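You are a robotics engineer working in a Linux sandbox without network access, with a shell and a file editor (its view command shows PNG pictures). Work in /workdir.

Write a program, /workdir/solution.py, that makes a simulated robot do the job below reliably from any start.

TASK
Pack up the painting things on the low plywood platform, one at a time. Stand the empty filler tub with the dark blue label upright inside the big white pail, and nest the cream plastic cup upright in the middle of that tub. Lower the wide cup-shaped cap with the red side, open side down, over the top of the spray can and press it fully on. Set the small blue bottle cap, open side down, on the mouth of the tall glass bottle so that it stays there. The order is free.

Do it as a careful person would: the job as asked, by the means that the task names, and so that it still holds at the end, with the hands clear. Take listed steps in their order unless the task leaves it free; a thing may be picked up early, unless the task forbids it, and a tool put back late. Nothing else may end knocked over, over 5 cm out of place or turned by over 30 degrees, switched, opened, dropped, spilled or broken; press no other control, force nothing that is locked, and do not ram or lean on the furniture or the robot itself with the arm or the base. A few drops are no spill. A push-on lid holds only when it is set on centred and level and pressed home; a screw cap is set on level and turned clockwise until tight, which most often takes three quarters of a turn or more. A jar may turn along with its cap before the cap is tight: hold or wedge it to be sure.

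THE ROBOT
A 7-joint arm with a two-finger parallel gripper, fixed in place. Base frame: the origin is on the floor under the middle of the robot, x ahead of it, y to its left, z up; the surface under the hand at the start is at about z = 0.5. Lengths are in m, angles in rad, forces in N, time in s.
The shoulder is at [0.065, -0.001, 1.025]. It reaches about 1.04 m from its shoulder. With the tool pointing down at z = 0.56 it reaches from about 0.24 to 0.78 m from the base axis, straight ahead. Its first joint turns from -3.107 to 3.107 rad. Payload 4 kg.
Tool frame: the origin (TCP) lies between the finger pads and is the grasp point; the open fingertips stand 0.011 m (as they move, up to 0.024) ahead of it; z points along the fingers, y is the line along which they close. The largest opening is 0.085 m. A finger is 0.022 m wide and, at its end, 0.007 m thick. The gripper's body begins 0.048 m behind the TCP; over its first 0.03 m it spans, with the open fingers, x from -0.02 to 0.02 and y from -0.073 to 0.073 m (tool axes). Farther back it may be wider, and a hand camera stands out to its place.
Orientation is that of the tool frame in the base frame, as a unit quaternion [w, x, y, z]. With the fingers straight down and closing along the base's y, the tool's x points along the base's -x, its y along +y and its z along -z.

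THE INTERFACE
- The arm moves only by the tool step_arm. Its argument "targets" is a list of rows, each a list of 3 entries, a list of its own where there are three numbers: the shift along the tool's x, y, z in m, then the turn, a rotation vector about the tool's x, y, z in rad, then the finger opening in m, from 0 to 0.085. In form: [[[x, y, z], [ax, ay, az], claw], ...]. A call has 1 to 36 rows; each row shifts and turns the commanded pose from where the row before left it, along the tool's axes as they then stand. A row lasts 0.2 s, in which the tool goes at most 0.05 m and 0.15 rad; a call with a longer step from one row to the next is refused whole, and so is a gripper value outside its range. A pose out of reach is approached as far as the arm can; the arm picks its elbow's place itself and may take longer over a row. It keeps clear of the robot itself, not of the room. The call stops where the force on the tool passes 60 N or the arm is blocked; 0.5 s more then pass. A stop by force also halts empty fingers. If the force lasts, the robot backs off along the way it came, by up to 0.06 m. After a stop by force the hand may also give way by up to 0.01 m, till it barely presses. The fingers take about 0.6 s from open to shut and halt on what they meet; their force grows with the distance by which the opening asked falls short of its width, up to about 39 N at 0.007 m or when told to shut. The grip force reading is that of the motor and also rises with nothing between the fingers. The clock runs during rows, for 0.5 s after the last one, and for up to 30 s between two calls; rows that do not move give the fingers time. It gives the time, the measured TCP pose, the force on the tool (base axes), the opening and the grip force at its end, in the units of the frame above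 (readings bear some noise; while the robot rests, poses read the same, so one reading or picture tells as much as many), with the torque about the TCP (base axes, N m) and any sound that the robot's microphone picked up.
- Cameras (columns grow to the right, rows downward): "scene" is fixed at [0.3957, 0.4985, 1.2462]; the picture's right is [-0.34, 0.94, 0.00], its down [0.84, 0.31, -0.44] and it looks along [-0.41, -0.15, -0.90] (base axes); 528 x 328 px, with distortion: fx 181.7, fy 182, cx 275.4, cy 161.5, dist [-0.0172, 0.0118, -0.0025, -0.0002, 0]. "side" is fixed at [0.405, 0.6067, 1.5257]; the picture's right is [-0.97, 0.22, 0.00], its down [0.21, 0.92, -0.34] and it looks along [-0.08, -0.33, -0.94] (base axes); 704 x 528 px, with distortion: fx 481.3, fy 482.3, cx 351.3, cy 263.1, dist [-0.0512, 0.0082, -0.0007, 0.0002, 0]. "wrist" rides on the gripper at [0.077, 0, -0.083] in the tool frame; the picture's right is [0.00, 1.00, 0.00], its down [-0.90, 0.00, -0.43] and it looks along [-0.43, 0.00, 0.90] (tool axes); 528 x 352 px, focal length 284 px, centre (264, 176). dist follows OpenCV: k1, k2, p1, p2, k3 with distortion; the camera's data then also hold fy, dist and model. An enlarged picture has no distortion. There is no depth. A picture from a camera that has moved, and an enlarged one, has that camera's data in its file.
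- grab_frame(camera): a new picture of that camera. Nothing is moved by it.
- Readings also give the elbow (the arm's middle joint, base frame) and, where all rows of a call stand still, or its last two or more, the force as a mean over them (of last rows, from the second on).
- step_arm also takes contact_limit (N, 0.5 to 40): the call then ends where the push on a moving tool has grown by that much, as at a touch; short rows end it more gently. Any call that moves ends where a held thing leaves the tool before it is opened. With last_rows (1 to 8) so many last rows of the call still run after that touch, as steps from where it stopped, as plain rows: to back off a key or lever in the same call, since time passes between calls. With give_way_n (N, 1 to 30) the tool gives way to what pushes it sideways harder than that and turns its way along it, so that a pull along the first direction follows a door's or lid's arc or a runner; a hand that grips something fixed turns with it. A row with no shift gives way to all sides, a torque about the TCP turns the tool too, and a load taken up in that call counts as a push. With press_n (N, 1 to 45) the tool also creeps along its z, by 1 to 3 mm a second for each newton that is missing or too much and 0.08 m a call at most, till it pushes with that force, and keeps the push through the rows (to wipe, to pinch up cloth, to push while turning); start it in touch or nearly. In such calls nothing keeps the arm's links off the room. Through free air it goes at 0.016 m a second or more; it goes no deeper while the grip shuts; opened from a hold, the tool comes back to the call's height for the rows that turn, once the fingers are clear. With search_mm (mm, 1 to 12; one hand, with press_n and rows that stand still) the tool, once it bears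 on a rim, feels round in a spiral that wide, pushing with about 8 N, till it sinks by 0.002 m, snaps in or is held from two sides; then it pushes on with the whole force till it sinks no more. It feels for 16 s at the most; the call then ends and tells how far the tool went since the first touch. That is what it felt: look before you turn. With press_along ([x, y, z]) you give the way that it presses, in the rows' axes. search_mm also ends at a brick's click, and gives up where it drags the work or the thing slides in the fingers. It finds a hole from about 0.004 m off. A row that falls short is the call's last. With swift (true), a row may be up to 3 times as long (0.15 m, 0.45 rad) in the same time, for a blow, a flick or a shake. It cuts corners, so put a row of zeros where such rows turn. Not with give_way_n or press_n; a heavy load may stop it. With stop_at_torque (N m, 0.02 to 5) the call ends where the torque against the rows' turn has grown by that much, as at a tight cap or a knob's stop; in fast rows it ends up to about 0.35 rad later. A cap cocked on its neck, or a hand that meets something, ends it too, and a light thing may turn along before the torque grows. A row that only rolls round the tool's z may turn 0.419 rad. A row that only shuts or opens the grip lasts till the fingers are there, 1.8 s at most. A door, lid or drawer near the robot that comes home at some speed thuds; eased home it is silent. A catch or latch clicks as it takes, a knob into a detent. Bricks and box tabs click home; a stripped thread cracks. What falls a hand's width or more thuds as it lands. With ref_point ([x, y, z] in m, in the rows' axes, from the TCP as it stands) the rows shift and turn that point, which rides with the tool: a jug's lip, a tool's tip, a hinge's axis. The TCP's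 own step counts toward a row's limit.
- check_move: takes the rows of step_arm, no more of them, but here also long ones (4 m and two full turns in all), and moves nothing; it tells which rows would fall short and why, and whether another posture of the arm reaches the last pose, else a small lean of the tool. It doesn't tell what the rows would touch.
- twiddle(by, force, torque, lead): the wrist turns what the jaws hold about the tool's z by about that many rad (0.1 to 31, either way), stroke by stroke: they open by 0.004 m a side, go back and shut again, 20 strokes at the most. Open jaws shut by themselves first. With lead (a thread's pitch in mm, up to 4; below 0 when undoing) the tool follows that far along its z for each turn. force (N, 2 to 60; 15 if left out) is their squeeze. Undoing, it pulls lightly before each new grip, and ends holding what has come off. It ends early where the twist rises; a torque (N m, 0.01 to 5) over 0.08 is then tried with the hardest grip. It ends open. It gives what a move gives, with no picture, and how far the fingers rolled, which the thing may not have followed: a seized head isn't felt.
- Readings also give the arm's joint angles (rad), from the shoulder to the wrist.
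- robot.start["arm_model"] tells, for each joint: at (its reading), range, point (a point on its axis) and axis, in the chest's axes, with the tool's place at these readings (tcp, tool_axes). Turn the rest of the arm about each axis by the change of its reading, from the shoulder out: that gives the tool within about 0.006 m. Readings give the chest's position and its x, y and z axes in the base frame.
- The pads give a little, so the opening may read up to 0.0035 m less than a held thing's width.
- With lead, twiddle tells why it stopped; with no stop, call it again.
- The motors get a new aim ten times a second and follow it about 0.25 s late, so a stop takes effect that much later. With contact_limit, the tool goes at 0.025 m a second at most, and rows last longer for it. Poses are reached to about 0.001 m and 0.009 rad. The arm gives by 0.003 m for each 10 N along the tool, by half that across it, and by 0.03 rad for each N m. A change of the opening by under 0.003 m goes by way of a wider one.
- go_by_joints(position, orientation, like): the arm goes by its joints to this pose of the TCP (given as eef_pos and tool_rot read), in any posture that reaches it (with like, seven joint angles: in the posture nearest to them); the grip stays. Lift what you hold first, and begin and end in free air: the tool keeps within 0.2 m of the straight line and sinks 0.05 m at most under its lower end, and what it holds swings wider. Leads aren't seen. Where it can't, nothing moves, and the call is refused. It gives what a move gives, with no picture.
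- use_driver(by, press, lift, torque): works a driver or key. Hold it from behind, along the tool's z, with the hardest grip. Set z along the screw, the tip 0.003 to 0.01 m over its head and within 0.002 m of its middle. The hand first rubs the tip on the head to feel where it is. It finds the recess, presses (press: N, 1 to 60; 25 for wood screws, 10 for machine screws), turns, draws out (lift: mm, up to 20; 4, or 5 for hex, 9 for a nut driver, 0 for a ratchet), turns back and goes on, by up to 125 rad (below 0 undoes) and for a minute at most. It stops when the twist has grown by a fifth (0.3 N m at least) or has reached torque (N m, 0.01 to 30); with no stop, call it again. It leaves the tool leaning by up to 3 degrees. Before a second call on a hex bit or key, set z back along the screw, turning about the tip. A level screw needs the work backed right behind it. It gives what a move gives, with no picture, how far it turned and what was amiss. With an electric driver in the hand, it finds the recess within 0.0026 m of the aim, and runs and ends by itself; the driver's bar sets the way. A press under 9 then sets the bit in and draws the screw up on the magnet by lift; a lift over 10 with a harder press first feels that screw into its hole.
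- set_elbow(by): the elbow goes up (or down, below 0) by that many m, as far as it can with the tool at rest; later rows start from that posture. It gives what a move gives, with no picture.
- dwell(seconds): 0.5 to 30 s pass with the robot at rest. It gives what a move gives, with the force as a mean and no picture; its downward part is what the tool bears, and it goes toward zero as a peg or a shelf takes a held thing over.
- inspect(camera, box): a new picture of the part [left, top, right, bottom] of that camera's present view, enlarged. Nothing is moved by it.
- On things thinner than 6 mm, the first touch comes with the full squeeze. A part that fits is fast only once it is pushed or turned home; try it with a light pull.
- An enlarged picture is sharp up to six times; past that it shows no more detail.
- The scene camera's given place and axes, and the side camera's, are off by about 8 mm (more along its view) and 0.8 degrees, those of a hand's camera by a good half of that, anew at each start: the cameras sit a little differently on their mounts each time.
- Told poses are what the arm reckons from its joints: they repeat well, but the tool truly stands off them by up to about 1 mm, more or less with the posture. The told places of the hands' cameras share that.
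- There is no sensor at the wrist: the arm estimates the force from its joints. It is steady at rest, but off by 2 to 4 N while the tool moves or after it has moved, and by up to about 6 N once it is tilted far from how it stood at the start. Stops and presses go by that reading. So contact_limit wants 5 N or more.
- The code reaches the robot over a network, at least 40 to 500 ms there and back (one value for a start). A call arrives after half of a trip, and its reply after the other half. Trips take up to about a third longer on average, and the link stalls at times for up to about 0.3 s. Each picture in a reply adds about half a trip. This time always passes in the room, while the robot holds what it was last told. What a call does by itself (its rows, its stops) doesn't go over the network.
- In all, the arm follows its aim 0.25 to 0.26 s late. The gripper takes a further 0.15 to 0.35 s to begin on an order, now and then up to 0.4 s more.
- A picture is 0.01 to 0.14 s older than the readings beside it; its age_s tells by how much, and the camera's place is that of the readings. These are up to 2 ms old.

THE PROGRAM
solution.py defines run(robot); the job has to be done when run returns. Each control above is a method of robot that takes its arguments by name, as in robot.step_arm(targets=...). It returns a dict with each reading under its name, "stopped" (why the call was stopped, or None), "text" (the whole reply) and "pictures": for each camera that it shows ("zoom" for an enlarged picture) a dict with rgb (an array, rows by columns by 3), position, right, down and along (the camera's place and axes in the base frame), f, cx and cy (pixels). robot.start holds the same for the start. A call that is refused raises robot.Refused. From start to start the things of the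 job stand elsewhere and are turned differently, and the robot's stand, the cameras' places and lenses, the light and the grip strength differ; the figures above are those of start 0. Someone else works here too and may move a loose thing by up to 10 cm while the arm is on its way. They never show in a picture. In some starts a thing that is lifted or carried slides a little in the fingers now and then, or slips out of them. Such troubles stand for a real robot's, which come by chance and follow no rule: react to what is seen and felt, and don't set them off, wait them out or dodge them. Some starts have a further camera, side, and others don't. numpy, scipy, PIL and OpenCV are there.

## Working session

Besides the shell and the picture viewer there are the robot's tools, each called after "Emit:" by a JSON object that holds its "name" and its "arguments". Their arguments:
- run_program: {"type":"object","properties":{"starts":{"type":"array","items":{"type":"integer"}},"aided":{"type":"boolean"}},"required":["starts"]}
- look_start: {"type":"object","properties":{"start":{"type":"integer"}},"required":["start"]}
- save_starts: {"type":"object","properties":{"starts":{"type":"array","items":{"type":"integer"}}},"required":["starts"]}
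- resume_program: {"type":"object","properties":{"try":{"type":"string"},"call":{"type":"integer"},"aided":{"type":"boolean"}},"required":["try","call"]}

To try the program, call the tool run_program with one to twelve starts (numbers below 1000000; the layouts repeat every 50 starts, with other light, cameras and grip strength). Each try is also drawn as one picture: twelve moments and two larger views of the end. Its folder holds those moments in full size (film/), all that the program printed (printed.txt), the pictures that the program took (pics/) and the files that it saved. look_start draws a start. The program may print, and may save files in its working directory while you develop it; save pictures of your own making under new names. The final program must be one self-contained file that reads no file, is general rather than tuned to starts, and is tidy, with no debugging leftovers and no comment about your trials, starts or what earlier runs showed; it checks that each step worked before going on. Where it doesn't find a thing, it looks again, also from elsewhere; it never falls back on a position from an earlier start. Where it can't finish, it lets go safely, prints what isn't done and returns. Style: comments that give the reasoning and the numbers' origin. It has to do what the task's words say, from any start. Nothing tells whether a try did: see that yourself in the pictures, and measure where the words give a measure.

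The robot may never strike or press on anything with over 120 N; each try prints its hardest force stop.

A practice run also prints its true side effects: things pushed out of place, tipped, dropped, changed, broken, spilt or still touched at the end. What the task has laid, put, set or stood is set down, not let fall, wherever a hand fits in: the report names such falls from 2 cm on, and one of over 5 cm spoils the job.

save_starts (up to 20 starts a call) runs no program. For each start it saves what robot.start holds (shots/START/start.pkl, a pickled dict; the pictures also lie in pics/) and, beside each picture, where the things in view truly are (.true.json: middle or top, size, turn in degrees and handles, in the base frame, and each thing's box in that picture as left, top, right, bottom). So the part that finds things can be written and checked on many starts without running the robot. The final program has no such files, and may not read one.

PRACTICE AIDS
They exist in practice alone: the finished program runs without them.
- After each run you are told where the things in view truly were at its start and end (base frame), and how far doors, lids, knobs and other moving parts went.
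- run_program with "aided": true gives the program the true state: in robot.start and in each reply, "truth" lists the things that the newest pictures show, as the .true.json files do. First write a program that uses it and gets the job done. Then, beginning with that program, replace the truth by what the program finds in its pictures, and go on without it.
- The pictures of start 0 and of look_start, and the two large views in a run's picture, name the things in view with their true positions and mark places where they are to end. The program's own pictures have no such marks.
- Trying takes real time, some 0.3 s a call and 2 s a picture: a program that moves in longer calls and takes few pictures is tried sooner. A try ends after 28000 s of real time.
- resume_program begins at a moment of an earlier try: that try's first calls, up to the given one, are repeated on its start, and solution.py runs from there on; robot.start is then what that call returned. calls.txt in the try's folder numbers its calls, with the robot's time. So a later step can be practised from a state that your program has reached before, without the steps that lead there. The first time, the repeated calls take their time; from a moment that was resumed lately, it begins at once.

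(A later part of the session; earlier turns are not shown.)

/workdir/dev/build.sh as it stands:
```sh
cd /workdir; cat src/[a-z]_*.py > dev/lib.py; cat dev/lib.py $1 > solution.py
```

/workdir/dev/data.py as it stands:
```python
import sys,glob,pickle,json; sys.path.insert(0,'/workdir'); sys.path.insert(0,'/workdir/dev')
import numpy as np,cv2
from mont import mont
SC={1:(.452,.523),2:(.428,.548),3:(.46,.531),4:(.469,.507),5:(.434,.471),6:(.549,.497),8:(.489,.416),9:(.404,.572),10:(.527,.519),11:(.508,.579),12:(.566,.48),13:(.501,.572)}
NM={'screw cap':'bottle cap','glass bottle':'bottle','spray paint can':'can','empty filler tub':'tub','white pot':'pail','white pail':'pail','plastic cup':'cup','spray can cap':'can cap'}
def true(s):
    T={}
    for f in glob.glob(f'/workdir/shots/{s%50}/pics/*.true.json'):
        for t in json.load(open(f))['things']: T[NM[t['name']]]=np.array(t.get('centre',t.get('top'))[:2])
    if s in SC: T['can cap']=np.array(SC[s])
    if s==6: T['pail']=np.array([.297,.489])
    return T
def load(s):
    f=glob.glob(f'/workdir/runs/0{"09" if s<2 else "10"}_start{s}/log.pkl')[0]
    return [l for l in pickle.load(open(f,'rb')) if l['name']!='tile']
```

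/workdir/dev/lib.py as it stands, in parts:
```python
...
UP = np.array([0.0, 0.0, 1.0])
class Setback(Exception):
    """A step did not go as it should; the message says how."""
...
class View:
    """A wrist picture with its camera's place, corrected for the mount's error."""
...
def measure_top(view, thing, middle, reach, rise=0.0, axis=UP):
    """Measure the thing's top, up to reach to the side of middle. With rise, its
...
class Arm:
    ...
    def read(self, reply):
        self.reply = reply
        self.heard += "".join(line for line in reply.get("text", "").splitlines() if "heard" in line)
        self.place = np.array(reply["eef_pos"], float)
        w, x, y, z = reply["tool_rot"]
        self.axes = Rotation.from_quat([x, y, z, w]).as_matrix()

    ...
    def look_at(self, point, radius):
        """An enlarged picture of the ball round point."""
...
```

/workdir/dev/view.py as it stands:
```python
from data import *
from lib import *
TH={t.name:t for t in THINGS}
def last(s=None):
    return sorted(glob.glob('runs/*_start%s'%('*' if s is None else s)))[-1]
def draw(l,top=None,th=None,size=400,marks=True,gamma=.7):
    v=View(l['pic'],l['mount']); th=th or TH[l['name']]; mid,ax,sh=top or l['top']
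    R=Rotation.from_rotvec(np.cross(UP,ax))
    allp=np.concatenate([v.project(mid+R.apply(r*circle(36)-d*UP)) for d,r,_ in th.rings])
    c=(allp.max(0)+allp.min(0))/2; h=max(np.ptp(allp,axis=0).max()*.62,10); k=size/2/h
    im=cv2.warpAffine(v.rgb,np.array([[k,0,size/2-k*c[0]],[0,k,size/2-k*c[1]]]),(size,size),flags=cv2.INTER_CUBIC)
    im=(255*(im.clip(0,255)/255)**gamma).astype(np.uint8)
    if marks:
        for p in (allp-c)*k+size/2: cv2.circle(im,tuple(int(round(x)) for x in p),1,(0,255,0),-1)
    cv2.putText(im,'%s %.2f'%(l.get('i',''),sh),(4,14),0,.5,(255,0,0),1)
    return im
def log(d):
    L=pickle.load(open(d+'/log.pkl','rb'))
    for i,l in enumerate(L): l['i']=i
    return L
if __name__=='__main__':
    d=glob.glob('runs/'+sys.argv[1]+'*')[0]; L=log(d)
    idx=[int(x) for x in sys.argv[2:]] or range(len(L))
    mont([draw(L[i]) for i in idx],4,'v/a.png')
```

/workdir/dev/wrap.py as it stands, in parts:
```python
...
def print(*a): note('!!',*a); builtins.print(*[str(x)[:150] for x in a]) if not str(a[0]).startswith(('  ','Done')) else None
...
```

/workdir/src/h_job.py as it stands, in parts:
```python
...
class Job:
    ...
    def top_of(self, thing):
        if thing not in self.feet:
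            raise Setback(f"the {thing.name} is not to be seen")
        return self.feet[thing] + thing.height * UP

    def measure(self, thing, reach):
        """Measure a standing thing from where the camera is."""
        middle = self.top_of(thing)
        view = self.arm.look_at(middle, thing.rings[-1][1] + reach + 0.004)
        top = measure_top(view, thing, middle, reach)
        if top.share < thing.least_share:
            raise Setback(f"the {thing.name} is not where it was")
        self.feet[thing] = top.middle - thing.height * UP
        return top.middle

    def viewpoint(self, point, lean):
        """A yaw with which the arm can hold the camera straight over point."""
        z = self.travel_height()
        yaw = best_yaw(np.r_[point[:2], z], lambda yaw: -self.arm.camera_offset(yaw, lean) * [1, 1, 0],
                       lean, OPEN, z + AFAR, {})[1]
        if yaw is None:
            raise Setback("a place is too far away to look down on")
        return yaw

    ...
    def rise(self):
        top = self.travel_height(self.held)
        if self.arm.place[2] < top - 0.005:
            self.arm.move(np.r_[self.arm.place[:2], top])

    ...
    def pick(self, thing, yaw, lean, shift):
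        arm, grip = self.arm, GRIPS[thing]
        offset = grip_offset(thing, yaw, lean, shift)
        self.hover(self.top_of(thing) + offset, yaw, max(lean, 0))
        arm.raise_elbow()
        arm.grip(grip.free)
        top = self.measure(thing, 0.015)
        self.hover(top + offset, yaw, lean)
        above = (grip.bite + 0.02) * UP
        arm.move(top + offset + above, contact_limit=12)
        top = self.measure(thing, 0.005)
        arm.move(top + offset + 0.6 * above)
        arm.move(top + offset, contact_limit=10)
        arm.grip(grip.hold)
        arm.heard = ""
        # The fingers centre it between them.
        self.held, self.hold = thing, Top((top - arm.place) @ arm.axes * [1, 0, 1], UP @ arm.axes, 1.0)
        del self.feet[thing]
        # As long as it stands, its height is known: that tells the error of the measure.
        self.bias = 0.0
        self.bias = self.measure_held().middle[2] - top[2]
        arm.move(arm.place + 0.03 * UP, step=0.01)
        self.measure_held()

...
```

```bash
cd /workdir && cat src/f_arm.py src/g_plan.py dev/wrap.py
```

```text
# ------------------------------------------------------------------- the arm

SHOULDER = np.array([0.065, 0.0, 1.025])
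CAMERA = np.array([0.077, 0.0, -0.083])         # in the tool frame, as the task gives it
OPEN = 0.085


def tool_axes(yaw, lean):
    """The tool pointing down with its camera's side toward yaw, then turned about
    the fingers' closing line so that they lean that way."""
    return Rotation.from_euler("ZY", [yaw, -lean]).as_matrix() @ np.diag([1.0, -1.0, -1.0])


def to_polar(place):
    x, y = place[:2] - SHOULDER[:2]
    return np.array([np.hypot(x, y), np.arctan2(y, x), place[2]])


def from_polar(radius, bearing, z):
    return np.array([SHOULDER[0] + radius * np.cos(bearing), SHOULDER[1] + radius * np.sin(bearing), z])


class Arm:
    """Absolute moves on top of step_arm's relative rows, and the wrist camera."""

    def __init__(self, robot):
        self.robot = robot
        self.mount = np.zeros(6)
        self.opening = OPEN
        self.heard = ""             # the sounds since this was last cleared
        self.read(robot.start)
        self.aim_anew()
        # The camera as told, in the tool frame, for aiming enlargements.
        self.lens = self.look()
        self.lens_axes = self.axes.T @ self.lens.axes

    def call(self, control, **arguments):
        try:
            return getattr(self.robot, control)(**arguments)
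        except self.robot.Refused as refusal:
            raise Setback(f"{control} was refused ({refusal})") from refusal

    def read(self, reply):
        self.reply = reply
        self.heard += "".join(line for line in reply.get("text", "").splitlines() if "heard" in line)
        self.place = np.array(reply["eef_pos"], float)
        w, x, y, z = reply["tool_rot"]
        self.axes = Rotation.from_quat([x, y, z, w]).as_matrix()

    def aim_anew(self):
        """Take the measured orientation as the commanded one. The last joint reads
        about yaw less bearing, which tells how often the wrist is wound round."""
        self.aim = self.axes
        wound = to_polar(self.place)[1] + self.reply["joint angles"][6]
        yaw = np.arctan2(self.axes[1, 0], self.axes[0, 0])
        self.yaw = wound + (yaw - wound + np.pi) % (2 * np.pi) - np.pi
        self.lean = np.arcsin(self.axes[2, 0])

    def go(self, place, yaw=None, lean=None, step=0.04, **options):
        """Move on an arc round the shoulder, which keeps clear of the robot, and come
        to rest. Shifts start from the measured place, so errors do not add up.
        Returns why it was stopped, or None."""
        start = np.r_[to_polar(self.place), self.yaw, self.lean]
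        end = np.r_[to_polar(place), self.yaw if yaw is None else yaw,
                    self.lean if lean is None else lean]
        change = end - start
        length = np.linalg.norm(change[:3] * [1, max(start[0], end[0]), 1])
        turn = np.linalg.norm(change[3:])
        count = int(max(length, turn / 3) / step) + 1
        rows, at, axes = [], self.place, self.aim
        for pose in np.linspace(start, end, count + 1)[1:]:
            next_at, next_axes = from_polar(*pose[:3]), tool_axes(*pose[3:])
            rows.append([(axes.T @ (next_at - at)).tolist(),
                         Rotation.from_matrix(axes.T @ next_axes).as_rotvec().tolist(), self.opening])
            at, axes = next_at, next_axes
        rows += self.rest(3)
        for first in range(0, len(rows), 36):
            self.read(self.call("step_arm", targets=rows[first:first + 36], **options))
            if self.reply["stopped"]:
                break
        self.aim, self.yaw, self.lean = axes, end[3], end[4]
        stopped = self.reply["stopped"]
        astray = Rotation.from_matrix(axes @ self.axes.T).magnitude() > 0.03
        if astray:
            self.aim_anew()
        if not stopped and (astray or np.linalg.norm(self.place - place) > 0.008):
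            stopped = "the arm fell short"
        return stopped

    def rest(self, rows):
        return [[[0, 0, 0], [0, 0, 0], self.opening]] * rows

    def move(self, place, yaw=None, lean=None, **options):
        """A move through what should be free air."""
        stopped = self.go(place, yaw, lean, **options)
        if stopped and not self.reply["stopped"]:       # a push before it leaves the aim off
            stopped = self.go(place, yaw, lean, **options)
        if stopped:
            raise Setback(f"a move was cut short ({stopped})")

    def grip(self, opening):
        self.opening = opening
        self.read(self.call("step_arm", targets=self.rest(4)))
        return self.reply["width"]

    def raise_elbow(self):
        """The elbow drifts sideways over long moves and takes the wrist's range with it."""
        self.read(self.call("set_elbow", by=0.3))

    def camera_offset(self, yaw, lean):
        """From the TCP to the calibrated camera."""
        return tool_axes(yaw, lean) @ (CAMERA + self.lens_axes @ self.mount[:3])

    def look(self):
        return View(self.call("grab_frame", camera="wrist")["pictures"]["wrist"], self.mount)

    def look_at(self, point, radius):
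        """An enlarged picture of the ball round point."""
        lens, axes = self.lens, self.axes @ self.lens_axes
        lens.picture = dict(position=self.place + self.axes @ CAMERA,
                            right=axes[:, 0], down=axes[:, 1], along=axes[:, 2])
        lens.remount(self.mount)
        pixels = lens.project(point + radius * circle(16))
        size = np.array(lens.rgb.shape[1::-1])
        middle, span = (pixels.max(0) + pixels.min(0)) / 2, np.ptp(pixels, axis=0)
        # The box keeps the picture's shape; past six times there is no more detail.
        span = size * np.clip((span / size).max(), 1 / 6, 1)
        corner = np.clip(middle - span / 2, 0, size - span)
        box = np.r_[corner, corner + span].round().astype(int).tolist()
        return View(self.call("inspect", camera="wrist", box=box)["pictures"]["zoom"], self.mount)


# ------------------------------------------------- choosing the hand's pose

def fingertip(opening):
    """How far the fingertips stand ahead of the TCP: they swing out as they shut."""
    return np.interp(opening, [0, .03, .05, .07, OPEN], [.024, .024, .022, .017, .011])


def hand_points(opening):
    """Points on the hand's outside, in the tool frame, as the fixed cameras show it."""
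    tip, half = fingertip(opening), opening / 2
    links = np.interp(opening, [0, OPEN], [.063, .074])
    boxes = (((-.011, .011), (0, half + .013), (-.015, tip)),       # fingers
             ((-.018, .018), (0, half + .031), (-.048, -.018)),     # knuckles
             ((-.020, .020), (0, links), (-.100, -.045)),           # linkage
             ((-.058, -.03), (0, .018), (-.125, -.080)),            # connector
             ((.065, .100), (0, .016), (-.113, -.075)),             # camera
             ((.035, .065), (0, .009), (-.122, -.098)),             # its bracket
             ((.035, .080), (0, .047), (-.165, -.135)))             # the wrist's own camera
    points = [np.stack(np.meshgrid(np.linspace(*x, 3), np.linspace(-y[1], y[1], 9),
                                   np.linspace(*z, 3)), -1).reshape(-1, 3) for x, y, z in boxes]
    points += [z * UP + 0.039 * circle(16) for z in np.arange(-.095, -.3, -.03)]    # body, wrist
    return np.concatenate(points)


def clearance(points, feet):
    """Least distance of points from the things at feet. All that lies under a
    thing's outline counts as solid, since the hand comes straight down."""
    least = np.inf
    for thing, foot in feet.items():
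        side, height = apart(points, foot)[:, None], points[:, 2:] - foot[2]
        levels = np.r_[np.arange(0, thing.height, 0.015), thing.height]
        least = min(least, np.hypot(np.maximum(side - thing.radius(levels), 0),
                                    np.maximum(height - levels, 0)).min())
    return least


def within_reach(place, yaw, lean):
    """The wrist's centre lies 0.31 behind the TCP, and by the arm's model 0.27 to
    0.73 from the shoulder; both ends are given a margin."""
    wrist = place - 0.31 * tool_axes(yaw, lean)[:, 2]
    return 0.30 < np.linalg.norm(wrist - SHOULDER) < 0.716


def best_yaw(target, offset, lean, opening, start_z, obstacles):
    """(cost, yaw) of the best way for the TCP to come down from start_z to
    target + offset(yaw); (inf, None) if there is none."""
    points, best = hand_points(opening), (np.inf, None)
    nearby = {thing: foot for thing, foot in obstacles.items() if apart(foot, target) < 0.35}
    # The last joint turns 3.05 rad either way from the camera facing outward.
    for turn in sorted(np.linspace(-2.6, 2.6, 27), key=abs):
        yaw, cost = to_polar(target)[1] + turn, 0.1 * abs(turn)
        if cost >= best[0]:
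            break
        place = target + offset(yaw)
        if all(within_reach(np.r_[place[:2], z], yaw, lean) for z in (place[2], start_z)):
            room = clearance(place + points @ tool_axes(yaw, lean).T, nearby)
            if room > 0.002:
                # Room counts up to 2.5 cm, and the more the less there is of it.
                best = min(best, (cost + 0.02 / min(room, 0.025) - 0.8, yaw))
    return best



# ---- development logging
import pickle, traceback, builtins
_LOG=[]; _JOB=[]; _TXT=[]; _SUR=[]
_NM={'pail':'white p','tub':'tub','cup':'plastic cup','spray can':'spray paint can',"spray can's cap":'spray can cap','glass bottle':'glass bottle','bottle cap':'screw cap'}
def note(*a): _TXT.append(' '.join(str(x) for x in a))
def print(*a): note('!!',*a); builtins.print(*[str(x)[:150] for x in a]) if not str(a[0]).startswith(('  ','Done')) else None
def _true(thing):
    tr=_JOB[0].arm.robot.known; tr=[tr[k] for k in sorted(tr) if _NM[thing.name] in k]
    return tr[0] if tr else None
_mt=measure_top
def measure_top(view,thing,middle,reach,*a,**k):
    t=_mt(view,thing,middle,reach,*a,**k); J=_JOB[0]; arm=J.arm; tr=_true(thing)
    _LOG.append(dict(pic={k:v for k,v in view.picture.items()},mount=arm.mount,name=thing.name,args=(middle.copy(),reach)+a,kw=k,top=(t.middle.copy(),t.axis.copy(),t.share),truth=tr,place=arm.place,axes=arm.axes,level=J.level,held=J.held and J.held.name))
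    e=''
    if tr and 'centre' in tr: e='true err %s tilt %s'%(((t.middle-t.axis*thing.height/2-tr['centre'])*1e3).round(1),tr.get('tilt'))
    elif tr: e='true err %s'%((t.middle-tr['top'])[:2]*1e3).round(1)
    note('  #%d %s%s d%s tilt %.1f sh %.2f'%(len(_LOG)-1,thing.name,'*' if a else '',((t.middle-middle)*1e3).round(1),np.degrees(t.tilt),t.share),e,'w',arm.reply['width'],arm.reply['grasp_force'])
    return t
_ft=find_things
def find_things(views,things,spots,known):
    f=_ft(views,things,spots,known); o=[]
    for t in things:
        tr=_true(t)
        if t not in f: o.append(t.name+' MISSING')
        elif tr:
            e=apart(f[t],np.array(tr.get('centre',tr.get('top'))))
            if e>.008: o.append('%s OFF %.0f'%(t.name,e*1e3))
    _SUR.append(dict(pics=[v.picture for v in views],mount=_JOB[0].arm.mount,things=[t.name for t in things],known={k.name:v for k,v in known.items()},found={k.name:v for k,v in f.items()},truth=dict(_JOB[0].arm.robot.known),corners=_JOB[0].corners,level=_JOB[0].level))
    note('  survey',len(_SUR)-1,o)
    return f
class _Spy:
    def __init__(s,r): s.r=r; s.start=r.start; s.known={}; s.Refused=r.Refused; s.n=0
    def __getattr__(s,n):
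        def f(**k):
            d=getattr(s.r,n)(**k); s.n+=1
            for t in d.get('truth') or []:
                o=s.known.get(t['name']); s.known[t['name']]=t; h=_JOB and _JOB[0].held
                if o and 'centre' in t and not (h and _NM[h.name] in t['name']) and apart(t['centre'],o['centre'])>.01: note('  MOVED',t['name'],o['centre'],t['centre'],t['tilt'],'call',s.n)
            h=[l for l in d.get('text','').splitlines() if 'heard' in l]
            if d.get('stopped') or h: note('  call',s.n,n,'stopped:',(d.get('stopped') or '')[:60],h,d.get('eef_pos'),d.get('wrist_force'),d.get('width'),'t',d.get('time_s'))
            return d
        return f
def _trace(name):
    f=getattr(Job,name)
    def g(s,*a,**k):
        note('>',name,*[getattr(x,'name',np.round(x,3) if isinstance(x,(float,np.ndarray)) else x) for x in a],'call',s.arm.robot.n,'t',s.arm.reply['time_s'])
        return f(s,*a,**k)
    setattr(Job,name,g)
for _n in ('pick','set_aside','seat','let_go','survey','confirm'): _trace(_n)
_li=Job.look_into_tub
def _look(s):
    r=_li(s); note('  look_into_tub',r); return r
Job.look_into_tub=_look
_lg=Job.let_go
def _let(s):
    h=s.held; _lg(s); t=_true(h); note('  left',h.name,t and (t.get('centre'),t.get('tilt')))
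Job.let_go=_let
def run(robot):
    J=Job(_Spy(robot)); _JOB.append(J)
    try: J.run()
    except Exception: builtins.print(traceback.format_exc()[-600:]); note(traceback.format_exc())
    note('mount',(J.arm.mount[:3]*1e3).round(1),np.degrees(J.arm.mount[3:]).round(2),'level',round(J.level,4))
    pickle.dump(_LOG,open('log.pkl','wb')); pickle.dump(_SUR,open('sur.pkl','wb')); open('trace.txt','w').write('\n'.join(_TXT)+'\n')
```

```bash
cd /workdir && grep -n "mount" runs/040_start*/trace.txt; sed -n '/pick spray/,$p' runs/040_start21/trace.txt | head -20; cat > dev/t30.py <<'EOF'
from view import *
import collections
S=collections.defaultdict(list)
for d in sorted(glob.glob('runs/036_start*')+glob.glob('runs/040_start*')):
    L=log(d)
    for l in L:
        key=(l['name'],l['args'][1], len(l['args'])>2)
        S[key].append(round(l['top'][2],2))
for k in sorted(S): 
    v=sorted(S[k]); print(k,len(v),v[:7],'med',v[len(v)//2], 'thr',TH[k[0]].least_share)
EOF
python3 dev/t30.py
```

```text
runs/040_start0/trace.txt:92:mount [-1.3 -2.4 -6.5] [0.16 0.36 0.35] level 0.5007
runs/040_start10/trace.txt:102:mount [-0.8 -0.3  0.3] [ 0.18  0.34 -0.77] level 0.4991
runs/040_start12/trace.txt:126:mount [-1.5 -2.  -1.7] [-0.09  0.29 -0.39] level 0.4994
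runs/040_start13/trace.txt:100:mount [ -2.2   0.8 -11.9] [-0.31  0.44 -0.07] level 0.5006
runs/040_start15/trace.txt:97:mount [-2.5  0.5  7.1] [-0.68 -0.47  0.4 ] level 0.5003
runs/040_start16/trace.txt:117:mount [-0.8 -0.7 -4. ] [-0.1  -0.04  0.11] level 0.5014
runs/040_start17/trace.txt:110:mount [  1.3   1.  -15.5] [ 0.02  0.21 -0.09] level 0.5012
runs/040_start18/trace.txt:114:mount [-1.2  3.1  4. ] [ 0.27 -0.47  0.32] level 0.5017
runs/040_start2/trace.txt:101:mount [-2.5  2.5  7.8] [-0.01 -0.28  0.09] level 0.5003
runs/040_start21/trace.txt:142:mount [-3.1 -2.4  1.8] [-0.13 -0.12 -0.02] level 0.5002
runs/040_start27/trace.txt:91:mount [ 5.6  6.8 -2.8] [0.4  0.1  0.28] level 0.5008
runs/040_start7/trace.txt:106:mount [-0.6 -0.9 -2.8] [-0.3  -0.03 -0.11] level 0.501
> pick spray can's cap 1.349 0.0 0.0 call 209 t 401.2
  #39 spray can's cap d[0.  0.4 0. ] tilt 0.0 sh 0.94 true err [0.5 1.2 0.2] tilt 0 w 0.0852 0.1
  #40 spray can's cap d[-0.9  0.2  0. ] tilt 0.0 sh 0.49 true err [-0.5  1.4  0.2] tilt 0 w 0.0852 0.1
!! Setback with the spray can's cap: the spray can's cap is not where it was.
> survey call 216 t 422.1
  survey 5 []
> pick spray can's cap 1.349 0.0 0.0 call 226 t 436.7
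  #41 spray can's cap d[-0.1  0.5  0. ] tilt 0.0 sh 0.96 true err [0.3 1.4 0.2] tilt 0 w 0.0852 0.2
  #42 spray can's cap d[-0.4 -1.6  0. ] tilt 0.0 sh 0.42 true err [-0.  -0.2  0.2] tilt 0 w 0.0852 0.0
!! Setback with the spray can's cap: the spray can's cap is not where it was.
> survey call 233 t 457.9
  survey 6 []
> pick spray can's cap 1.349 0.0 0.0 call 243 t 472.4
  #43 spray can's cap d[0.  0.7 0. ] tilt 0.0 sh 0.99 true err [0.5 1.6 0.2] tilt 0 w 0.0852 0.1
  #44 spray can's cap d[-0.3 -1.5  0. ] tilt 0.0 sh 0.49 true err [0.2 0.  0.2] tilt 0 w 0.0852 0.2
!! Setback with the spray can's cap: the spray can's cap is not where it was.
> survey call 250 t 493.4
  survey 7 []
> pick spray can's cap 1.349 0.0 0.0 call 260 t 507.8
  #45 spray can's cap d[0.2 0.6 0. ] tilt 0.0 sh 0.96 true err [0.6 1.5 0.2] tilt 0 w 0.0852 0.1
('bottle cap', 0.005, False) 18 [0.98, 0.98, 1.0, 1.0, 1.0, 1.0, 1.0] med 1.0 thr 0.75
('bottle cap', 0.008, True) 94 [0.92, 0.94, 0.94, 0.96, 0.96, 0.96, 0.96] med 0.99 thr 0.75
('bottle cap', 0.015, False) 18 [0.97, 0.97, 0.98, 0.98, 0.99, 0.99, 1.0] med 1.0 thr 0.75
('bottle cap', 0.015, True) 36 [0.96, 0.97, 0.98, 0.98, 0.99, 0.99, 0.99] med 1.0 thr 0.75
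('cup', 0.005, False) 34 [0.03, 0.08, 0.08, 0.12, 0.12, 0.47, 0.51] med 0.59 thr 0.35
('cup', 0.008, True) 116 [0.18, 0.32, 0.59, 0.59, 0.6, 0.6, 0.61] med 0.7 thr 0.35
('cup', 0.015, False) 34 [0.59, 0.6, 0.61, 0.61, 0.62, 0.62, 0.64] med 0.68 thr 0.35
('glass bottle', 0.002, False) 26 [0.97, 1.0, 1.0, 1.0, 1.0, 1.0, 1.0] med 1.0 thr 0.7
('glass bottle', 0.015, False) 26 [0.94, 0.99, 0.99, 1.0, 1.0, 1.0, 1.0] med 1.0 thr 0.7
('pail', 0.025, False) 18 [0.67, 0.67, 0.69, 0.7, 0.73, 0.74, 0.74] med 0.78 thr 0.45
('spray can', 0.002, False) 27 [0.73, 0.74, 0.77, 0.77, 0.79, 0.81, 0.81] med 0.89 thr 0.5
('spray can', 0.015, False) 27 [0.69, 0.7, 0.71, 0.72, 0.72, 0.77, 0.77] med 0.82 thr 0.5
("spray can's cap", 0.005, False) 25 [0.42, 0.43, 0.43, 0.44, 0.46, 0.48, 0.49] med 0.76 thr 0.5
("spray can's cap", 0.008, True) 85 [0.93, 0.94, 0.94, 0.96, 0.96, 0.96, 0.96] med 0.98 thr 0.5
("spray can's cap", 0.015, False) 25 [0.94, 0.94, 0.94, 0.96, 0.96, 0.99, 0.99] med 1.0 thr 0.5
("spray can's cap", 0.015, True) 34 [0.96, 0.98, 0.98, 0.98, 0.98, 0.98, 0.98] med 1.0 thr 0.5
('tub', 0.005, False) 26 [0.1, 0.11, 0.42, 0.52, 0.54, 0.54, 0.56] med 0.7 thr 0.33
('tub', 0.008, True) 98 [0.63, 0.63, 0.64, 0.64, 0.66, 0.66, 0.66] med 0.72 thr 0.33
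('tub', 0.015, False) 26 [0.72, 0.77, 0.78, 0.79, 0.79, 0.8, 0.81] med 0.83 thr 0.33
('tub', 0.025, False) 90 [0.52, 0.56, 0.57, 0.59, 0.61, 0.61, 0.63] med 0.79 thr 0.33
```

```bash
cd /workdir && cat > dev/t31.py <<'EOF'
from view import *
import collections
for d in sorted(glob.glob('runs/036_start*')+glob.glob('runs/040_start*')):
    L=log(d)
    for l in L:
        if l['args'][1]==0.005 and len(l['args'])==2 and l['name']!='bottle cap':
            th=TH[l['name']]; v=View(l['pic'],l['mount']); tr=l['truth']
            t=measure_top(v,th,l['args'][0],0.005,0.004)
            c=np.array(tr['centre'])+th.height/2*UP
            print(d[5:],l['i'],l['name'][:7],'fixed %.2f'%l['top'][2],((l['top'][0]-c)*1e3).round(1),'free %.2f'%t.share,((t.middle-c)*1e3).round(1),round(np.degrees(t.tilt),1))
EOF
python3 dev/t31.py | sort -k3,3 -s
```

```text
036_start1 9 cup fixed 0.58 [-0.8 -0.2  0.2] free 0.74 [0.2 1.2 1.5] 0.3
036_start1 14 cup fixed 0.56 [-0.2 -0.3  0.2] free 0.73 [1.1 0.8 1.3] 0.2
036_start19 11 cup fixed 0.47 [0.1 1.3 1.2] free 0.73 [0.6 1.3 1.9] 0.1
036_start2 9 cup fixed 0.56 [-1.1  0.7  0.8] free 0.76 [0.3 0.2 1.9] 0.2
036_start3 10 cup fixed 0.12 [-71.8  16.9   0.5] free 0.13 [-72.8  15.2  -4.8] 5.2
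036_start3 12 cup fixed 0.54 [ 0.1 -0.7  0.5] free 0.71 [ 0.2 -0.8  1.4] 0.6
036_start3 17 cup fixed 0.52 [ 0.9 -1.1  0.5] free 0.73 [ 1.  -1.2  1.6] 0.2
036_start3 22 cup fixed 0.63 [ 0.3 -1.3  0.5] free 0.74 [ 0.6 -1.3  1.5] 0.0
036_start6 14 cup fixed 0.52 [ 0.2  1.  -0. ] free 0.74 [0.3 0.8 2.1] 0.2
036_start6 19 cup fixed 0.61 [-1.   1.3 -0. ] free 0.74 [0.7 0.8 1.6] 0.2
036_start9 10 cup fixed 0.70 [ 1.6 -0.5  1.6] free 0.73 [ 1.5 -0.5  1.3] 0.4
040_start0 10 cup fixed 0.73 [1.  0.2 1.2] free 0.73 [1.1 0.3 1.5] 0.4
040_start10 14 cup fixed 0.51 [-1.3  0.2 -0.4] free 0.77 [0.2 0.9 0.8] 0.1
040_start12 22 cup fixed 0.53 [-0.7 -1.  -0.1] free 0.73 [ 1.  -1.   2.2] 0.1
040_start12 27 cup fixed 0.57 [-1.6 -2.4 -0.1] free 0.77 [ 0.2 -1.7  1.9] 0.1
040_start13 9 cup fixed 0.54 [-1.8 -0.9  1.1] free 0.71 [-0.  -0.5  2.1] 0.3
040_start13 14 cup fixed 0.56 [-0.5 -1.4  1.1] free 0.76 [ 0.7 -0.2  2.3] 0.0
040_start15 9 cup fixed 0.12 [ 90.4 -23.6   0.8] free 0.14 [ 80.3 -22.1 -10.4] 7.7
040_start15 11 cup fixed 0.59 [0.1 0.1 0.8] free 0.76 [2.  0.3 3.3] 1.1
040_start16 9 cup fixed 0.72 [-0.2  1.3  1.9] free 0.72 [-0.2  1.2  2.1] 0.3
040_start16 14 cup fixed 0.08 [-62.7  38.2   1.9] free 0.10 [-64.9  37.9  -3. ] 1.3
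040_start16 16 cup fixed 0.69 [0.1 0.8 1.9] free 0.74 [0.2 0.8 2.2] 0.2
040_start16 21 cup fixed 0.71 [0.8 1.  1.9] free 0.72 [-1.9  1.2 -1.7] 1.3
040_start17 17 cup fixed 0.70 [1.  0.8 1.7] free 0.73 [1.2 0.8 2.2] 0.4
040_start18 14 cup fixed 0.62 [ 0.2 -0.2  2.2] free 0.70 [ 0.3 -0.3  3.2] 0.5
040_start18 19 cup fixed 0.63 [ 0.1 -1.2  2.2] free 0.74 [ 0.4 -1.1  3. ] 0.3
040_start2 9 cup fixed 0.03 [-54.9  67.7   0.8] free 0.09 [-57.7  78.3   6.9] 1.9
040_start2 11 cup fixed 0.64 [-0.  -0.1  0.8] free 0.76 [ 0.1 -0.   1.8] 0.3
040_start21 10 cup fixed 0.08 [33.9 63.4  0.7] free 0.10 [39.8 66.7  7.8] 8.4
040_start21 12 cup fixed 0.60 [-0.3  0.8  0.7] free 0.73 [2.  1.5 3.9] 0.0
040_start21 17 cup fixed 0.66 [-0.5  0.6  0.7] free 0.76 [1.9 1.2 3.8] 0.2
040_start27 9 cup fixed 0.63 [-1.6 -0.1  1.3] free 0.76 [-2.4 -0.9 -0.8] 1.2
040_start7 11 cup fixed 0.61 [-1.2  0.6  1.5] free 0.74 [-1.   0.6  2.3] 0.3
040_start7 16 cup fixed 0.72 [-0.2  1.   1.5] free 0.77 [-0.1  1.   1.9] 0.1
036_start1 34 spray c fixed 1.00 [-0.2  0.3 -0.3] free 1.00 [-0.3  0.1 -0.7] 0.7
036_start19 32 spray c fixed 0.99 [-0.1  0.8  0.7] free 1.00 [-0.2  0.5 -0. ] 0.7
036_start2 31 spray c fixed 1.00 [-0.7  0.7  0.3] free 1.00 [-0.7  0.6 -0.1] 0.7
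036_start3 43 spray c fixed 0.98 [ 0.6 -0.8  0. ] free 1.00 [ 0.3 -1.  -0.8] 0.7
036_start6 37 spray c fixed 1.00 [-0.4  1.1 -0.5] free 1.00 [-0.4  1.  -0.8] 0.7
036_start9 30 spray c fixed 0.64 [1.  1.1 1.1] free 1.00 [ 0.9  0.2 -0.5] 0.6
040_start0 30 spray c fixed 0.71 [0.7 0.4 0.7] free 0.99 [ 0.7 -0.3 -0.6] 0.5
040_start10 35 spray c fixed 0.99 [-0.2  0.8 -0.9] free 1.00 [-0.3  0.7 -1.2] 0.7
040_start12 47 spray c fixed 0.76 [ 0.1 -1.2 -0.6] free 1.00 [ 0.2 -1.1 -0.3] 0.7
040_start13 34 spray c fixed 1.00 [0.3 0.1 0.6] free 1.00 [ 0.2 -0.   0.1] 0.7
040_start15 29 spray c fixed 0.54 [0.4 0.1 0.3] free 1.00 [0.9 1.1 1.1] 0.6
040_start16 40 spray c fixed 0.68 [0.1 0.9 1.4] free 1.00 [-0.7  0.7  0. ] 0.6
040_start17 38 spray c fixed 0.91 [0.9 0.9 1.2] free 1.00 [0.5 0.5 0.3] 0.5
040_start18 43 spray c fixed 0.88 [ 0.4 -0.6  1.7] free 1.00 [-0.  -0.8  0.6] 0.6
040_start2 33 spray c fixed 1.00 [-0.8  0.6  0.3] free 1.00 [-0.9  0.5 -0.1] 0.6
040_start21 40 spray c fixed 0.49 [-0.5  1.4  0.2] free 0.99 [-0.3  1.8  1.7] 0.3
040_start21 42 spray c fixed 0.42 [-0.  -0.2  0.2] free 1.00 [0.1 1.8 2. ] 0.5
040_start21 44 spray c fixed 0.49 [0.2 0.  0.2] free 1.00 [0.2 1.8 1.8] 0.5
040_start21 46 spray c fixed 0.43 [-0.1  1.4  0.2] free 0.99 [-0.   1.9  1.9] 0.5
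040_start21 51 spray c fixed 0.48 [-0.2  1.3  0.2] free 1.00 [-0.1  1.8  1.8] 0.4
040_start21 53 spray c fixed 0.44 [0.1 0.5 0.2] free 0.99 [0.1 2.1 1.7] 0.4
040_start21 55 spray c fixed 0.46 [0.1 0.4 0.2] free 1.00 [0.1 2.  1.8] 0.4
040_start21 57 spray c fixed 0.43 [-0.1  0.2  0.2] free 1.00 [-0.1  1.9  1.8] 0.4
040_start27 29 spray c fixed 0.87 [ 0.7 -0.7  0.8] free 1.00 [ 0.8 -0.6  1.1] 0.6
040_start7 39 spray c fixed 0.94 [-0.5  1.1  1. ] free 1.00 [-0.7  0.8 -0.1] 0.7
036_start1 1 tub fixed 0.67 [-0.2  0.4  0.2] free 0.73 [-0.2  0.4 -0. ] 0.5
036_start19 1 tub fixed 0.67 [0.6 0.3 1.2] free 0.71 [0.7 0.4 1. ] 0.6
036_start2 1 tub fixed 0.72 [-0.9  0.3  0.8] free 0.73 [-0.9  0.3  1. ] 0.7
036_start3 1 tub fixed 0.73 [-0.9 -1.   0.5] free 0.74 [-0.9 -1.   0.3] 0.7
036_start6 1 tub fixed 0.54 [-0.2  0.7 -0. ] free 0.71 [0.1 0.5 1. ] 1.1
036_start6 6 tub fixed 0.73 [-0.1  0.5 -0. ] free 0.74 [-0.2  0.5  0.3] 0.8
036_start9 1 tub fixed 0.56 [ 1.4 -0.3  1.6] free 0.66 [ 0.9 -0.1  0.1] 0.4
040_start0 1 tub fixed 0.73 [ 0.4 -0.6  1.2] free 0.74 [ 0.4 -0.7  0.6] 0.7
040_start10 1 tub fixed 0.73 [-0.   1.1 -0.4] free 0.74 [ 0.2  1.2 -0.5] 1.5
040_start10 6 tub fixed 0.76 [ 0.   0.7 -0.4] free 0.77 [ 0.   0.7 -0.4] 0.5
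040_start12 1 tub fixed 0.54 [-0.4 -1.8 -0.1] free 0.66 [-0.3 -1.8  0.6] 0.7
040_start12 6 tub fixed 0.10 [-80.5  -6.1  -0.1] free 0.13 [-84.   -6.   -7.7] 4.1
040_start12 8 tub fixed 0.52 [ 0.  -2.  -0.1] free 0.67 [ 0.5 -2.1  0.7] 1.7
040_start12 13 tub fixed 0.70 [-0.1 -1.4 -0.1] free 0.77 [ 0.1 -1.5  0.7] 0.7
040_start13 1 tub fixed 0.78 [-0.8 -0.6  1.1] free 0.78 [-0.9 -0.6  0.8] 0.6
040_start15 1 tub fixed 0.57 [0.5 0.4 0.8] free 0.72 [1.1 0.3 2. ] 0.5
040_start16 1 tub fixed 0.70 [0.3 1.5 1.9] free 0.76 [0.1 1.4 0.6] 0.5
040_start17 1 tub fixed 0.69 [0.4 0.3 1.7] free 0.69 [0.3 0.2 1.4] 0.6
040_start17 6 tub fixed 0.11 [ 33.7 -42.4   1.7] free 0.11 [ 38.2 -46.2   9.1] 9.5
040_start17 8 tub fixed 0.74 [0.6 0.3 1.7] free 0.73 [0.6 0.4 1. ] 0.6
040_start18 1 tub fixed 0.61 [ 0.1 -0.2  2.2] free 0.69 [ 1.3 -1.5  4.1] 3.1
040_start18 6 tub fixed 0.71 [ 0.2 -1.4  2.2] free 0.71 [ 0.2 -1.4  2.1] 0.5
040_start2 1 tub fixed 0.70 [-0.9  0.2  0.8] free 0.74 [-1.   0.3  1. ] 0.7
040_start21 1 tub fixed 0.42 [0.1 1.8 0.7] free 0.74 [1.  1.6 2.9] 0.8
040_start27 1 tub fixed 0.71 [ 0.2 -0.9  1.3] free 0.73 [ 0.2 -0.9  1.7] 0.6
040_start7 1 tub fixed 0.74 [-0.7  0.3  1.5] free 0.74 [-0.8  0.3  1.2] 0.6
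```

```bash
cd /workdir && python3 - <<'EOF'
p='src/h_job.py'; s=open(p).read()
old=s[s.index("    def measure(self, thing, reach):"):s.index("    def viewpoint(")]
new='''    def measure(self, thing, reach, rise=0.0):
        """Measure a standing thing from where the camera is; gives its top. From close by,
        2 mm of error in height spoil the fit: then the height is left free by rise."""
        middle = self.top_of(thing)
        view = self.arm.look_at(middle, thing.rings[-1][1] + reach + 0.004)
        top = measure_top(view, thing, middle, reach)
        if rise and top.share < thing.least_share:
            top = measure_top(view, thing, middle, reach, rise)
        if top.share < thing.least_share:
            raise Setback(f"the {thing.name} is not where it was")
        self.feet[thing] = np.r_[top.middle[:2], self.feet[thing][2]]
        return self.top_of(thing)

'''
s=s.replace(old,new)
s=s.replace("top = self.measure(thing, 0.005)","top = self.measure(thing, 0.005, rise=0.004)")
open(p,'w').write(s)
EOF
grep -h -B3 -A6 "cup\* .* sh 0\.[123]" runs/036_start*/trace.txt runs/040_start*/trace.txt | cut -c1-200
```

```text
  #11 cup d[ 0.5 -1.4  0. ] tilt 0.0 sh 0.64 true err [-0.1 -0.5  0.5] tilt 0 w 0.03 0.0
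  #12 cup d[ 0.2 -0.2  0. ] tilt 0.0 sh 0.54 true err [ 0.1 -0.7  0.5] tilt 0 w 0.03 0.1
  #13 cup* d[ 0.2 -0.5  1.4] tilt 1.0 sh 0.71 true err [ 0.6 -1.2  0.9] tilt 1 w 0.0468 0.1
  #14 cup* d[-1.9 -1.5 -4.6] tilt 24.5 sh 0.32 true err [-14.9   1.8  29.2] tilt 0 w 0.0468 0.0
!! Setback with the cup: the cup is not in the hand as it should be.
> set_aside call 97 t 212.2
  #15 cup* d[-9.4 -3.2 -4. ] tilt 5.4 sh 0.18 true err [-80.4 -99.6  27.1] tilt 0 w 0.0468 0.1
> let_go call 102 t 224.6
  left cup ([0.784, 0.258, 0.542], 0)
> survey call 104 t 228.9
  survey 3 []
> pick cup 0.345 0.25 0.0 call 114 t 244.7
  #16 cup d[-2.9 -2.9  0. ] tilt 0.0 sh 0.66 true err [ 0.5 -1.1  0.5] tilt 0 w 0.0303 0.1
```

```bash
cd /workdir && ls runs | sed 's/_start.*//' | sort | uniq -c | tr '\n' ' '; echo; grep -l "thud\|slipped\|not in the hand" runs/*/trace.txt; grep "thud\|slipped\|not in the hand" runs/0[2-4]*/trace.txt | cut -c1-230
```

```text
      1 003       1 004       1 005       1 006       1 007       4 008       2 009      12 010       2 011       1 012       1 013       1 014       1 015       3 016       1 017       1 018       1 019       1 020       4 021       6 022       3 023       4 024       4 025       8 026       1 027       1 028       1 029       1 030       1 031       1 032       1 033       1 034       1 035       6 036       1 037       1 038       1 039      12 040 
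runs/025_start1/trace.txt
runs/025_start2/trace.txt
runs/025_start3/trace.txt
runs/025_start8/trace.txt
runs/026_start1/trace.txt
runs/026_start7/trace.txt
runs/036_start3/trace.txt
runs/025_start1/trace.txt:!! tub: the tub has slipped out of the hand
runs/025_start1/trace.txt:  call 40 step_arm stopped:  ['heard: thud'] [0.2808, 0.5373, 0.8388] [-1.2, 0.6, -0.3] 0.03 t 93.2
runs/025_start1/trace.txt:  call 110 step_arm stopped:  ['heard: thud'] [0.7029, 0.1827, 0.613] [0.1, 0.5, 0.2] 0.0476 t 245.1
runs/025_start1/trace.txt:!! cup: the cup has slipped out of the hand
runs/025_start1/trace.txt:!! cup: the cup has slipped out of the hand
runs/025_start2/trace.txt:!! tub: the tub has slipped out of the hand
runs/025_start2/trace.txt:  call 40 step_arm stopped:  ['heard: thud'] [0.3586, 0.3764, 0.8401] [-0.9, -1.1, 0.2] 0.0304 t 87.5
runs/025_start2/trace.txt:!! cup: the cup has slipped out of the hand
runs/025_start3/trace.txt:!! tub: the tub has slipped out of the hand
runs/025_start3/trace.txt:  call 40 step_arm stopped:  ['heard: thud'] [0.2479, 0.5076, 0.8397] [0.0, 0.2, 0.4] 0.03 t 95.6
runs/025_start3/trace.txt:!! cup: the cup has slipped out of the hand
runs/025_start3/trace.txt:!! cup: the cup has slipped out of the hand
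runs/025_start3/trace.txt:  call 121 step_arm stopped:  ['heard: thud'] [0.2506, 0.5072, 0.7393] [1.1, -0.1, 0.0] 0.03 t 276.1
runs/025_start3/trace.txt:  call 173 step_arm stopped: stopped in row 7: the held thing left the tool; the commande ['heard: thud'] [0.4904, 0.3845, 0.926] [1.5, 0.4, -0.4] 0.0 t 378.7
runs/025_start8/trace.txt:!! tub: the tub has slipped out of the hand
runs/025_start8/trace.txt:!! tub: the tub has slipped out of the hand
runs/025_start8/trace.txt:  call 69 step_arm stopped:  ['heard: thud'] [0.2265, 0.4247, 0.8402] [-1.5, 1.4, -1.5] 0.0297 t 177.4
runs/025_start8/trace.txt:!! cup: the cup has slipped out of the hand
runs/026_start1/trace.txt:  call 101 step_arm stopped:  ['heard: thud'] [0.6403, 0.1178, 0.8822] [-0.4, 0.6, 0.3] 0.0464 t 230.1
runs/026_start1/trace.txt:!! cup: the cup has slipped out of the hand
runs/026_start1/trace.txt:  call 175 step_arm stopped:  ['heard: thud'] [0.1411, 0.4396, 1.118] [0.6, 1.5, 0.3] 0.0853 t 401.2
runs/026_start7/trace.txt:!! cup: the cup is not in the hand as it should be
runs/036_start3/trace.txt:!! Setback with the cup: the cup is not in the hand as it should be.
```

```bash
cd /workdir && grep -n -A14 "call 101 step_arm" runs/026_start1/trace.txt | cut -c1-210; echo ....; grep -n -B8 -A8 "call 175 step_arm" runs/026_start1/trace.txt | cut -c1-210; echo; grep -n -B6 -A14 "call 173 step_arm" runs/025_start3/trace.txt | cut -c1-260; echo; cat runs/036_start3/printed.txt | head -30
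```

```text
38:  call 101 step_arm stopped:  ['heard: thud'] [0.6403, 0.1178, 0.8822] [-0.4, 0.6, 0.3] 0.0464 t 230.1
39-!! cup: the cup has slipped out of the hand
40-> let_go call 102 t 232.8
41-> survey call 104 t 237.4
42-  survey 2 []
43-> pick cup 0.201 0.0 0.0 call 114 t 252.2
44-  #21 cup d[-4.2  1.2  0. ] tilt 0.0 sh 0.78 true err [-0.7 -0.9  0.5] tilt 0 w 0.0304 0.0
45-  #22 cup d[0.3 0.2 0. ] tilt 0.0 sh 0.59 true err [-0.3 -0.7  0.5] tilt 0 w 0.0304 0.1
46-  #23 cup* d[1.2 0.8 1.5] tilt 1.3 sh 0.68 true err [-0.1  1.1  1. ] tilt 1 w 0.0472 0.0
47-  #24 cup* d[1.1 0.6 1.6] tilt 2.3 sh 0.67 true err [0.2 1.6 1.9] tilt 1 w 0.0472 0.0
48-> seat cup call 127 t 283.7
49-  #25 tub d[ 2.2 11.3  0. ] tilt 0.0 sh 0.79 true err [-15.2 173.6  32.5] tilt 89 w 0.0472 0.1
50-  #26 cup* d[-0.5 -1.3 -1. ] tilt 2.0 sh 0.72 true err [-1.3 -1.9 -1.3] tilt 1 w 0.0472 0.1
51-  #27 cup* d[ 0.4 -0.2  0.6] tilt 1.7 sh 0.64 true err [-0.5  0.1  0.1] tilt 1 w 0.0472 0.1
52-  call 135 step_arm stopped: stopped in row 4: the force on the tool changed by as much a [] [0.286, 0.549, 0.6275] [-1.2, -0.7, 1.4] 0.0472 t 307.6
....
63-  #32 cup* d[-1.  -0.  -1.3] tilt 1.6 sh 0.63 true err [-2.8  0.3 -1.3] tilt 1 w 0.0467 0.1
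64-> seat cup call 165 t 372.1
65-  #33 tub d[0.8 3.7 0. ] tilt 0.0 sh 0.91 true err [-14.4 177.3  32.5] tilt 89 w 0.0467 0.0
66-  #34 cup* d[0.7 1.5 2. ] tilt 1.6 sh 0.72 true err [-0.3  0.5  1.7] tilt 1 w 0.0467 0.0
67-  #35 cup* d[-0.4 -1.1 -1.8] tilt 1.5 sh 0.71 true err [-1.2 -2.6 -1.8] tilt 1 w 0.0467 0.0
68-  call 173 step_arm stopped: stopped in row 4: the force on the tool changed by as much a [] [0.2867, 0.5533, 0.6291] [-0.9, -0.1, 0.5] 0.0467 t 395.7
69-!! cup: the cup does not go down into the tub
70-> survey call 173 t 395.7
71:  call 175 step_arm stopped:  ['heard: thud'] [0.1411, 0.4396, 1.118] [0.6, 1.5, 0.3] 0.0853 t 401.2
72-  survey 4 ['cup MISSING']
73-  survey 5 ['cup MISSING']
74-> pick bottle cap 0.438 0.0 0.0 call 194 t 430.1
75-  #36 bottle cap d[-0.9 -0.6  0. ] tilt 0.0 sh 1.00 true err [-0.1  0.5  0. ] tilt 0 w 0.0464 0.0
76-  #37 bottle cap d[0.2 0.  0. ] tilt 0.0 sh 1.00 true err [0.1 0.5 0. ] tilt 0 w 0.0464 0.0
77-  #38 bottle cap* d[-0.6  0.4 -0.4] tilt 0.6 sh 0.99 true err [-0.4  0.6 -0.4] tilt 0 w 0.0316 33.4
78-  #39 bottle cap* d[ 0.  -0.1  0.1] tilt 0.3 sh 0.98 true err [-0.8  0.7  0.7] tilt 0 w 0.0316 33.6
79-> seat bottle cap call 207 t 470.3

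54-> pick bottle cap 0.638 0.0 0.0 call 158 t 340.4
55-  #20 bottle cap d[-1.7  1.5  0. ] tilt 0.0 sh 0.98 true err [-0.4 -0.8  0.1] tilt 0 w 0.0459 0.0
56-  #21 bottle cap d[-0.   0.4  0. ] tilt 0.0 sh 1.00 true err [-0.4 -0.5  0.1] tilt 0 w 0.0459 0.1
57-  #22 bottle cap* d[ 0.1 -1.  -0.7] tilt 0.5 sh 1.00 true err [-0.3 -1.7 -0.6] tilt 0 w 0.0321 24.5
58-  #23 bottle cap* d[ 0.   0.1 -0.1] tilt 0.3 sh 1.00 true err [ 0.2 -0.9 -0.2] tilt 0 w 0.0321 24.1
59-> seat bottle cap call 171 t 373.1
60:  call 173 step_arm stopped: stopped in row 7: the held thing left the tool; the commande ['heard: thud'] [0.4904, 0.3845, 0.926] [1.5, 0.4, -0.4] 0.0 t 378.7
61-!! bottle cap: a move was cut short (stopped in row 7: the held thing left the tool; the commanded pose is now the measured one)
62-> let_go call 173 t 378.7
63-> survey call 175 t 383.2
64-  survey 8 ['cup OFF 351', 'spray can OFF 487']
65-> pick bottle cap 0.562 0.0 0.0 call 184 t 396.6
66-  #24 bottle cap d[0.1 3.3 0. ] tilt 0.0 sh 1.00 true err [-0.4 -0.9  0.1] tilt 0 w 0.0465 0.1
67-  #25 bottle cap d[0.2 0.1 0. ] tilt 0.0 sh 1.00 true err [-0.2 -0.9  0.1] tilt 0 w 0.0465 0.0
68-  #26 bottle cap* d[-0.4 -1.  -1. ] tilt 0.5 sh 0.99 true err [-0.5 -1.1 -0.9] tilt 0 w 0.0312 23.7
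69-  #27 bottle cap* d[ 0.1 -0.3  0.4] tilt 0.1 sh 0.99 true err [ 0.2 -1.5  0.1] tilt 0 w 0.0312 23.9
70-> seat bottle cap call 197 t 428.4
71-  #28 glass bottle d[-3.3 -1.   0. ] tilt 0.0 sh 1.00 true err [ 0.2 -1.   0.1] tilt 0 w 0.0312 23.8
72-  #29 glass bottle d[-0.1 -0.4  0. ] tilt 0.0 sh 1.00 true err [ 0.2 -1.4  0.1] tilt 0 w 0.0312 23.4
73-  #30 bottle cap* d[ 0.1  0.2 -1.1] tilt 0.2 sh 0.99 true err [-0.  -1.7 -0.1] tilt 0 w 0.0312 23.6
74-  #31 bottle cap* d[-0.  -0.1 -0.7] tilt 0.3 sh 0.96 true err [ 0.2 -1.4 -0.6] tilt 0 w 0.0312 23.8

Setback with the cup: the cup is not where it was.
Setback with the cup: the cup is not in the hand as it should be.
```

```bash
cd /workdir && sh dev/build.sh dev/wrap.py && python3 -c "import ast;ast.parse(open('solution.py').read())"
```

```text
(no output)
```

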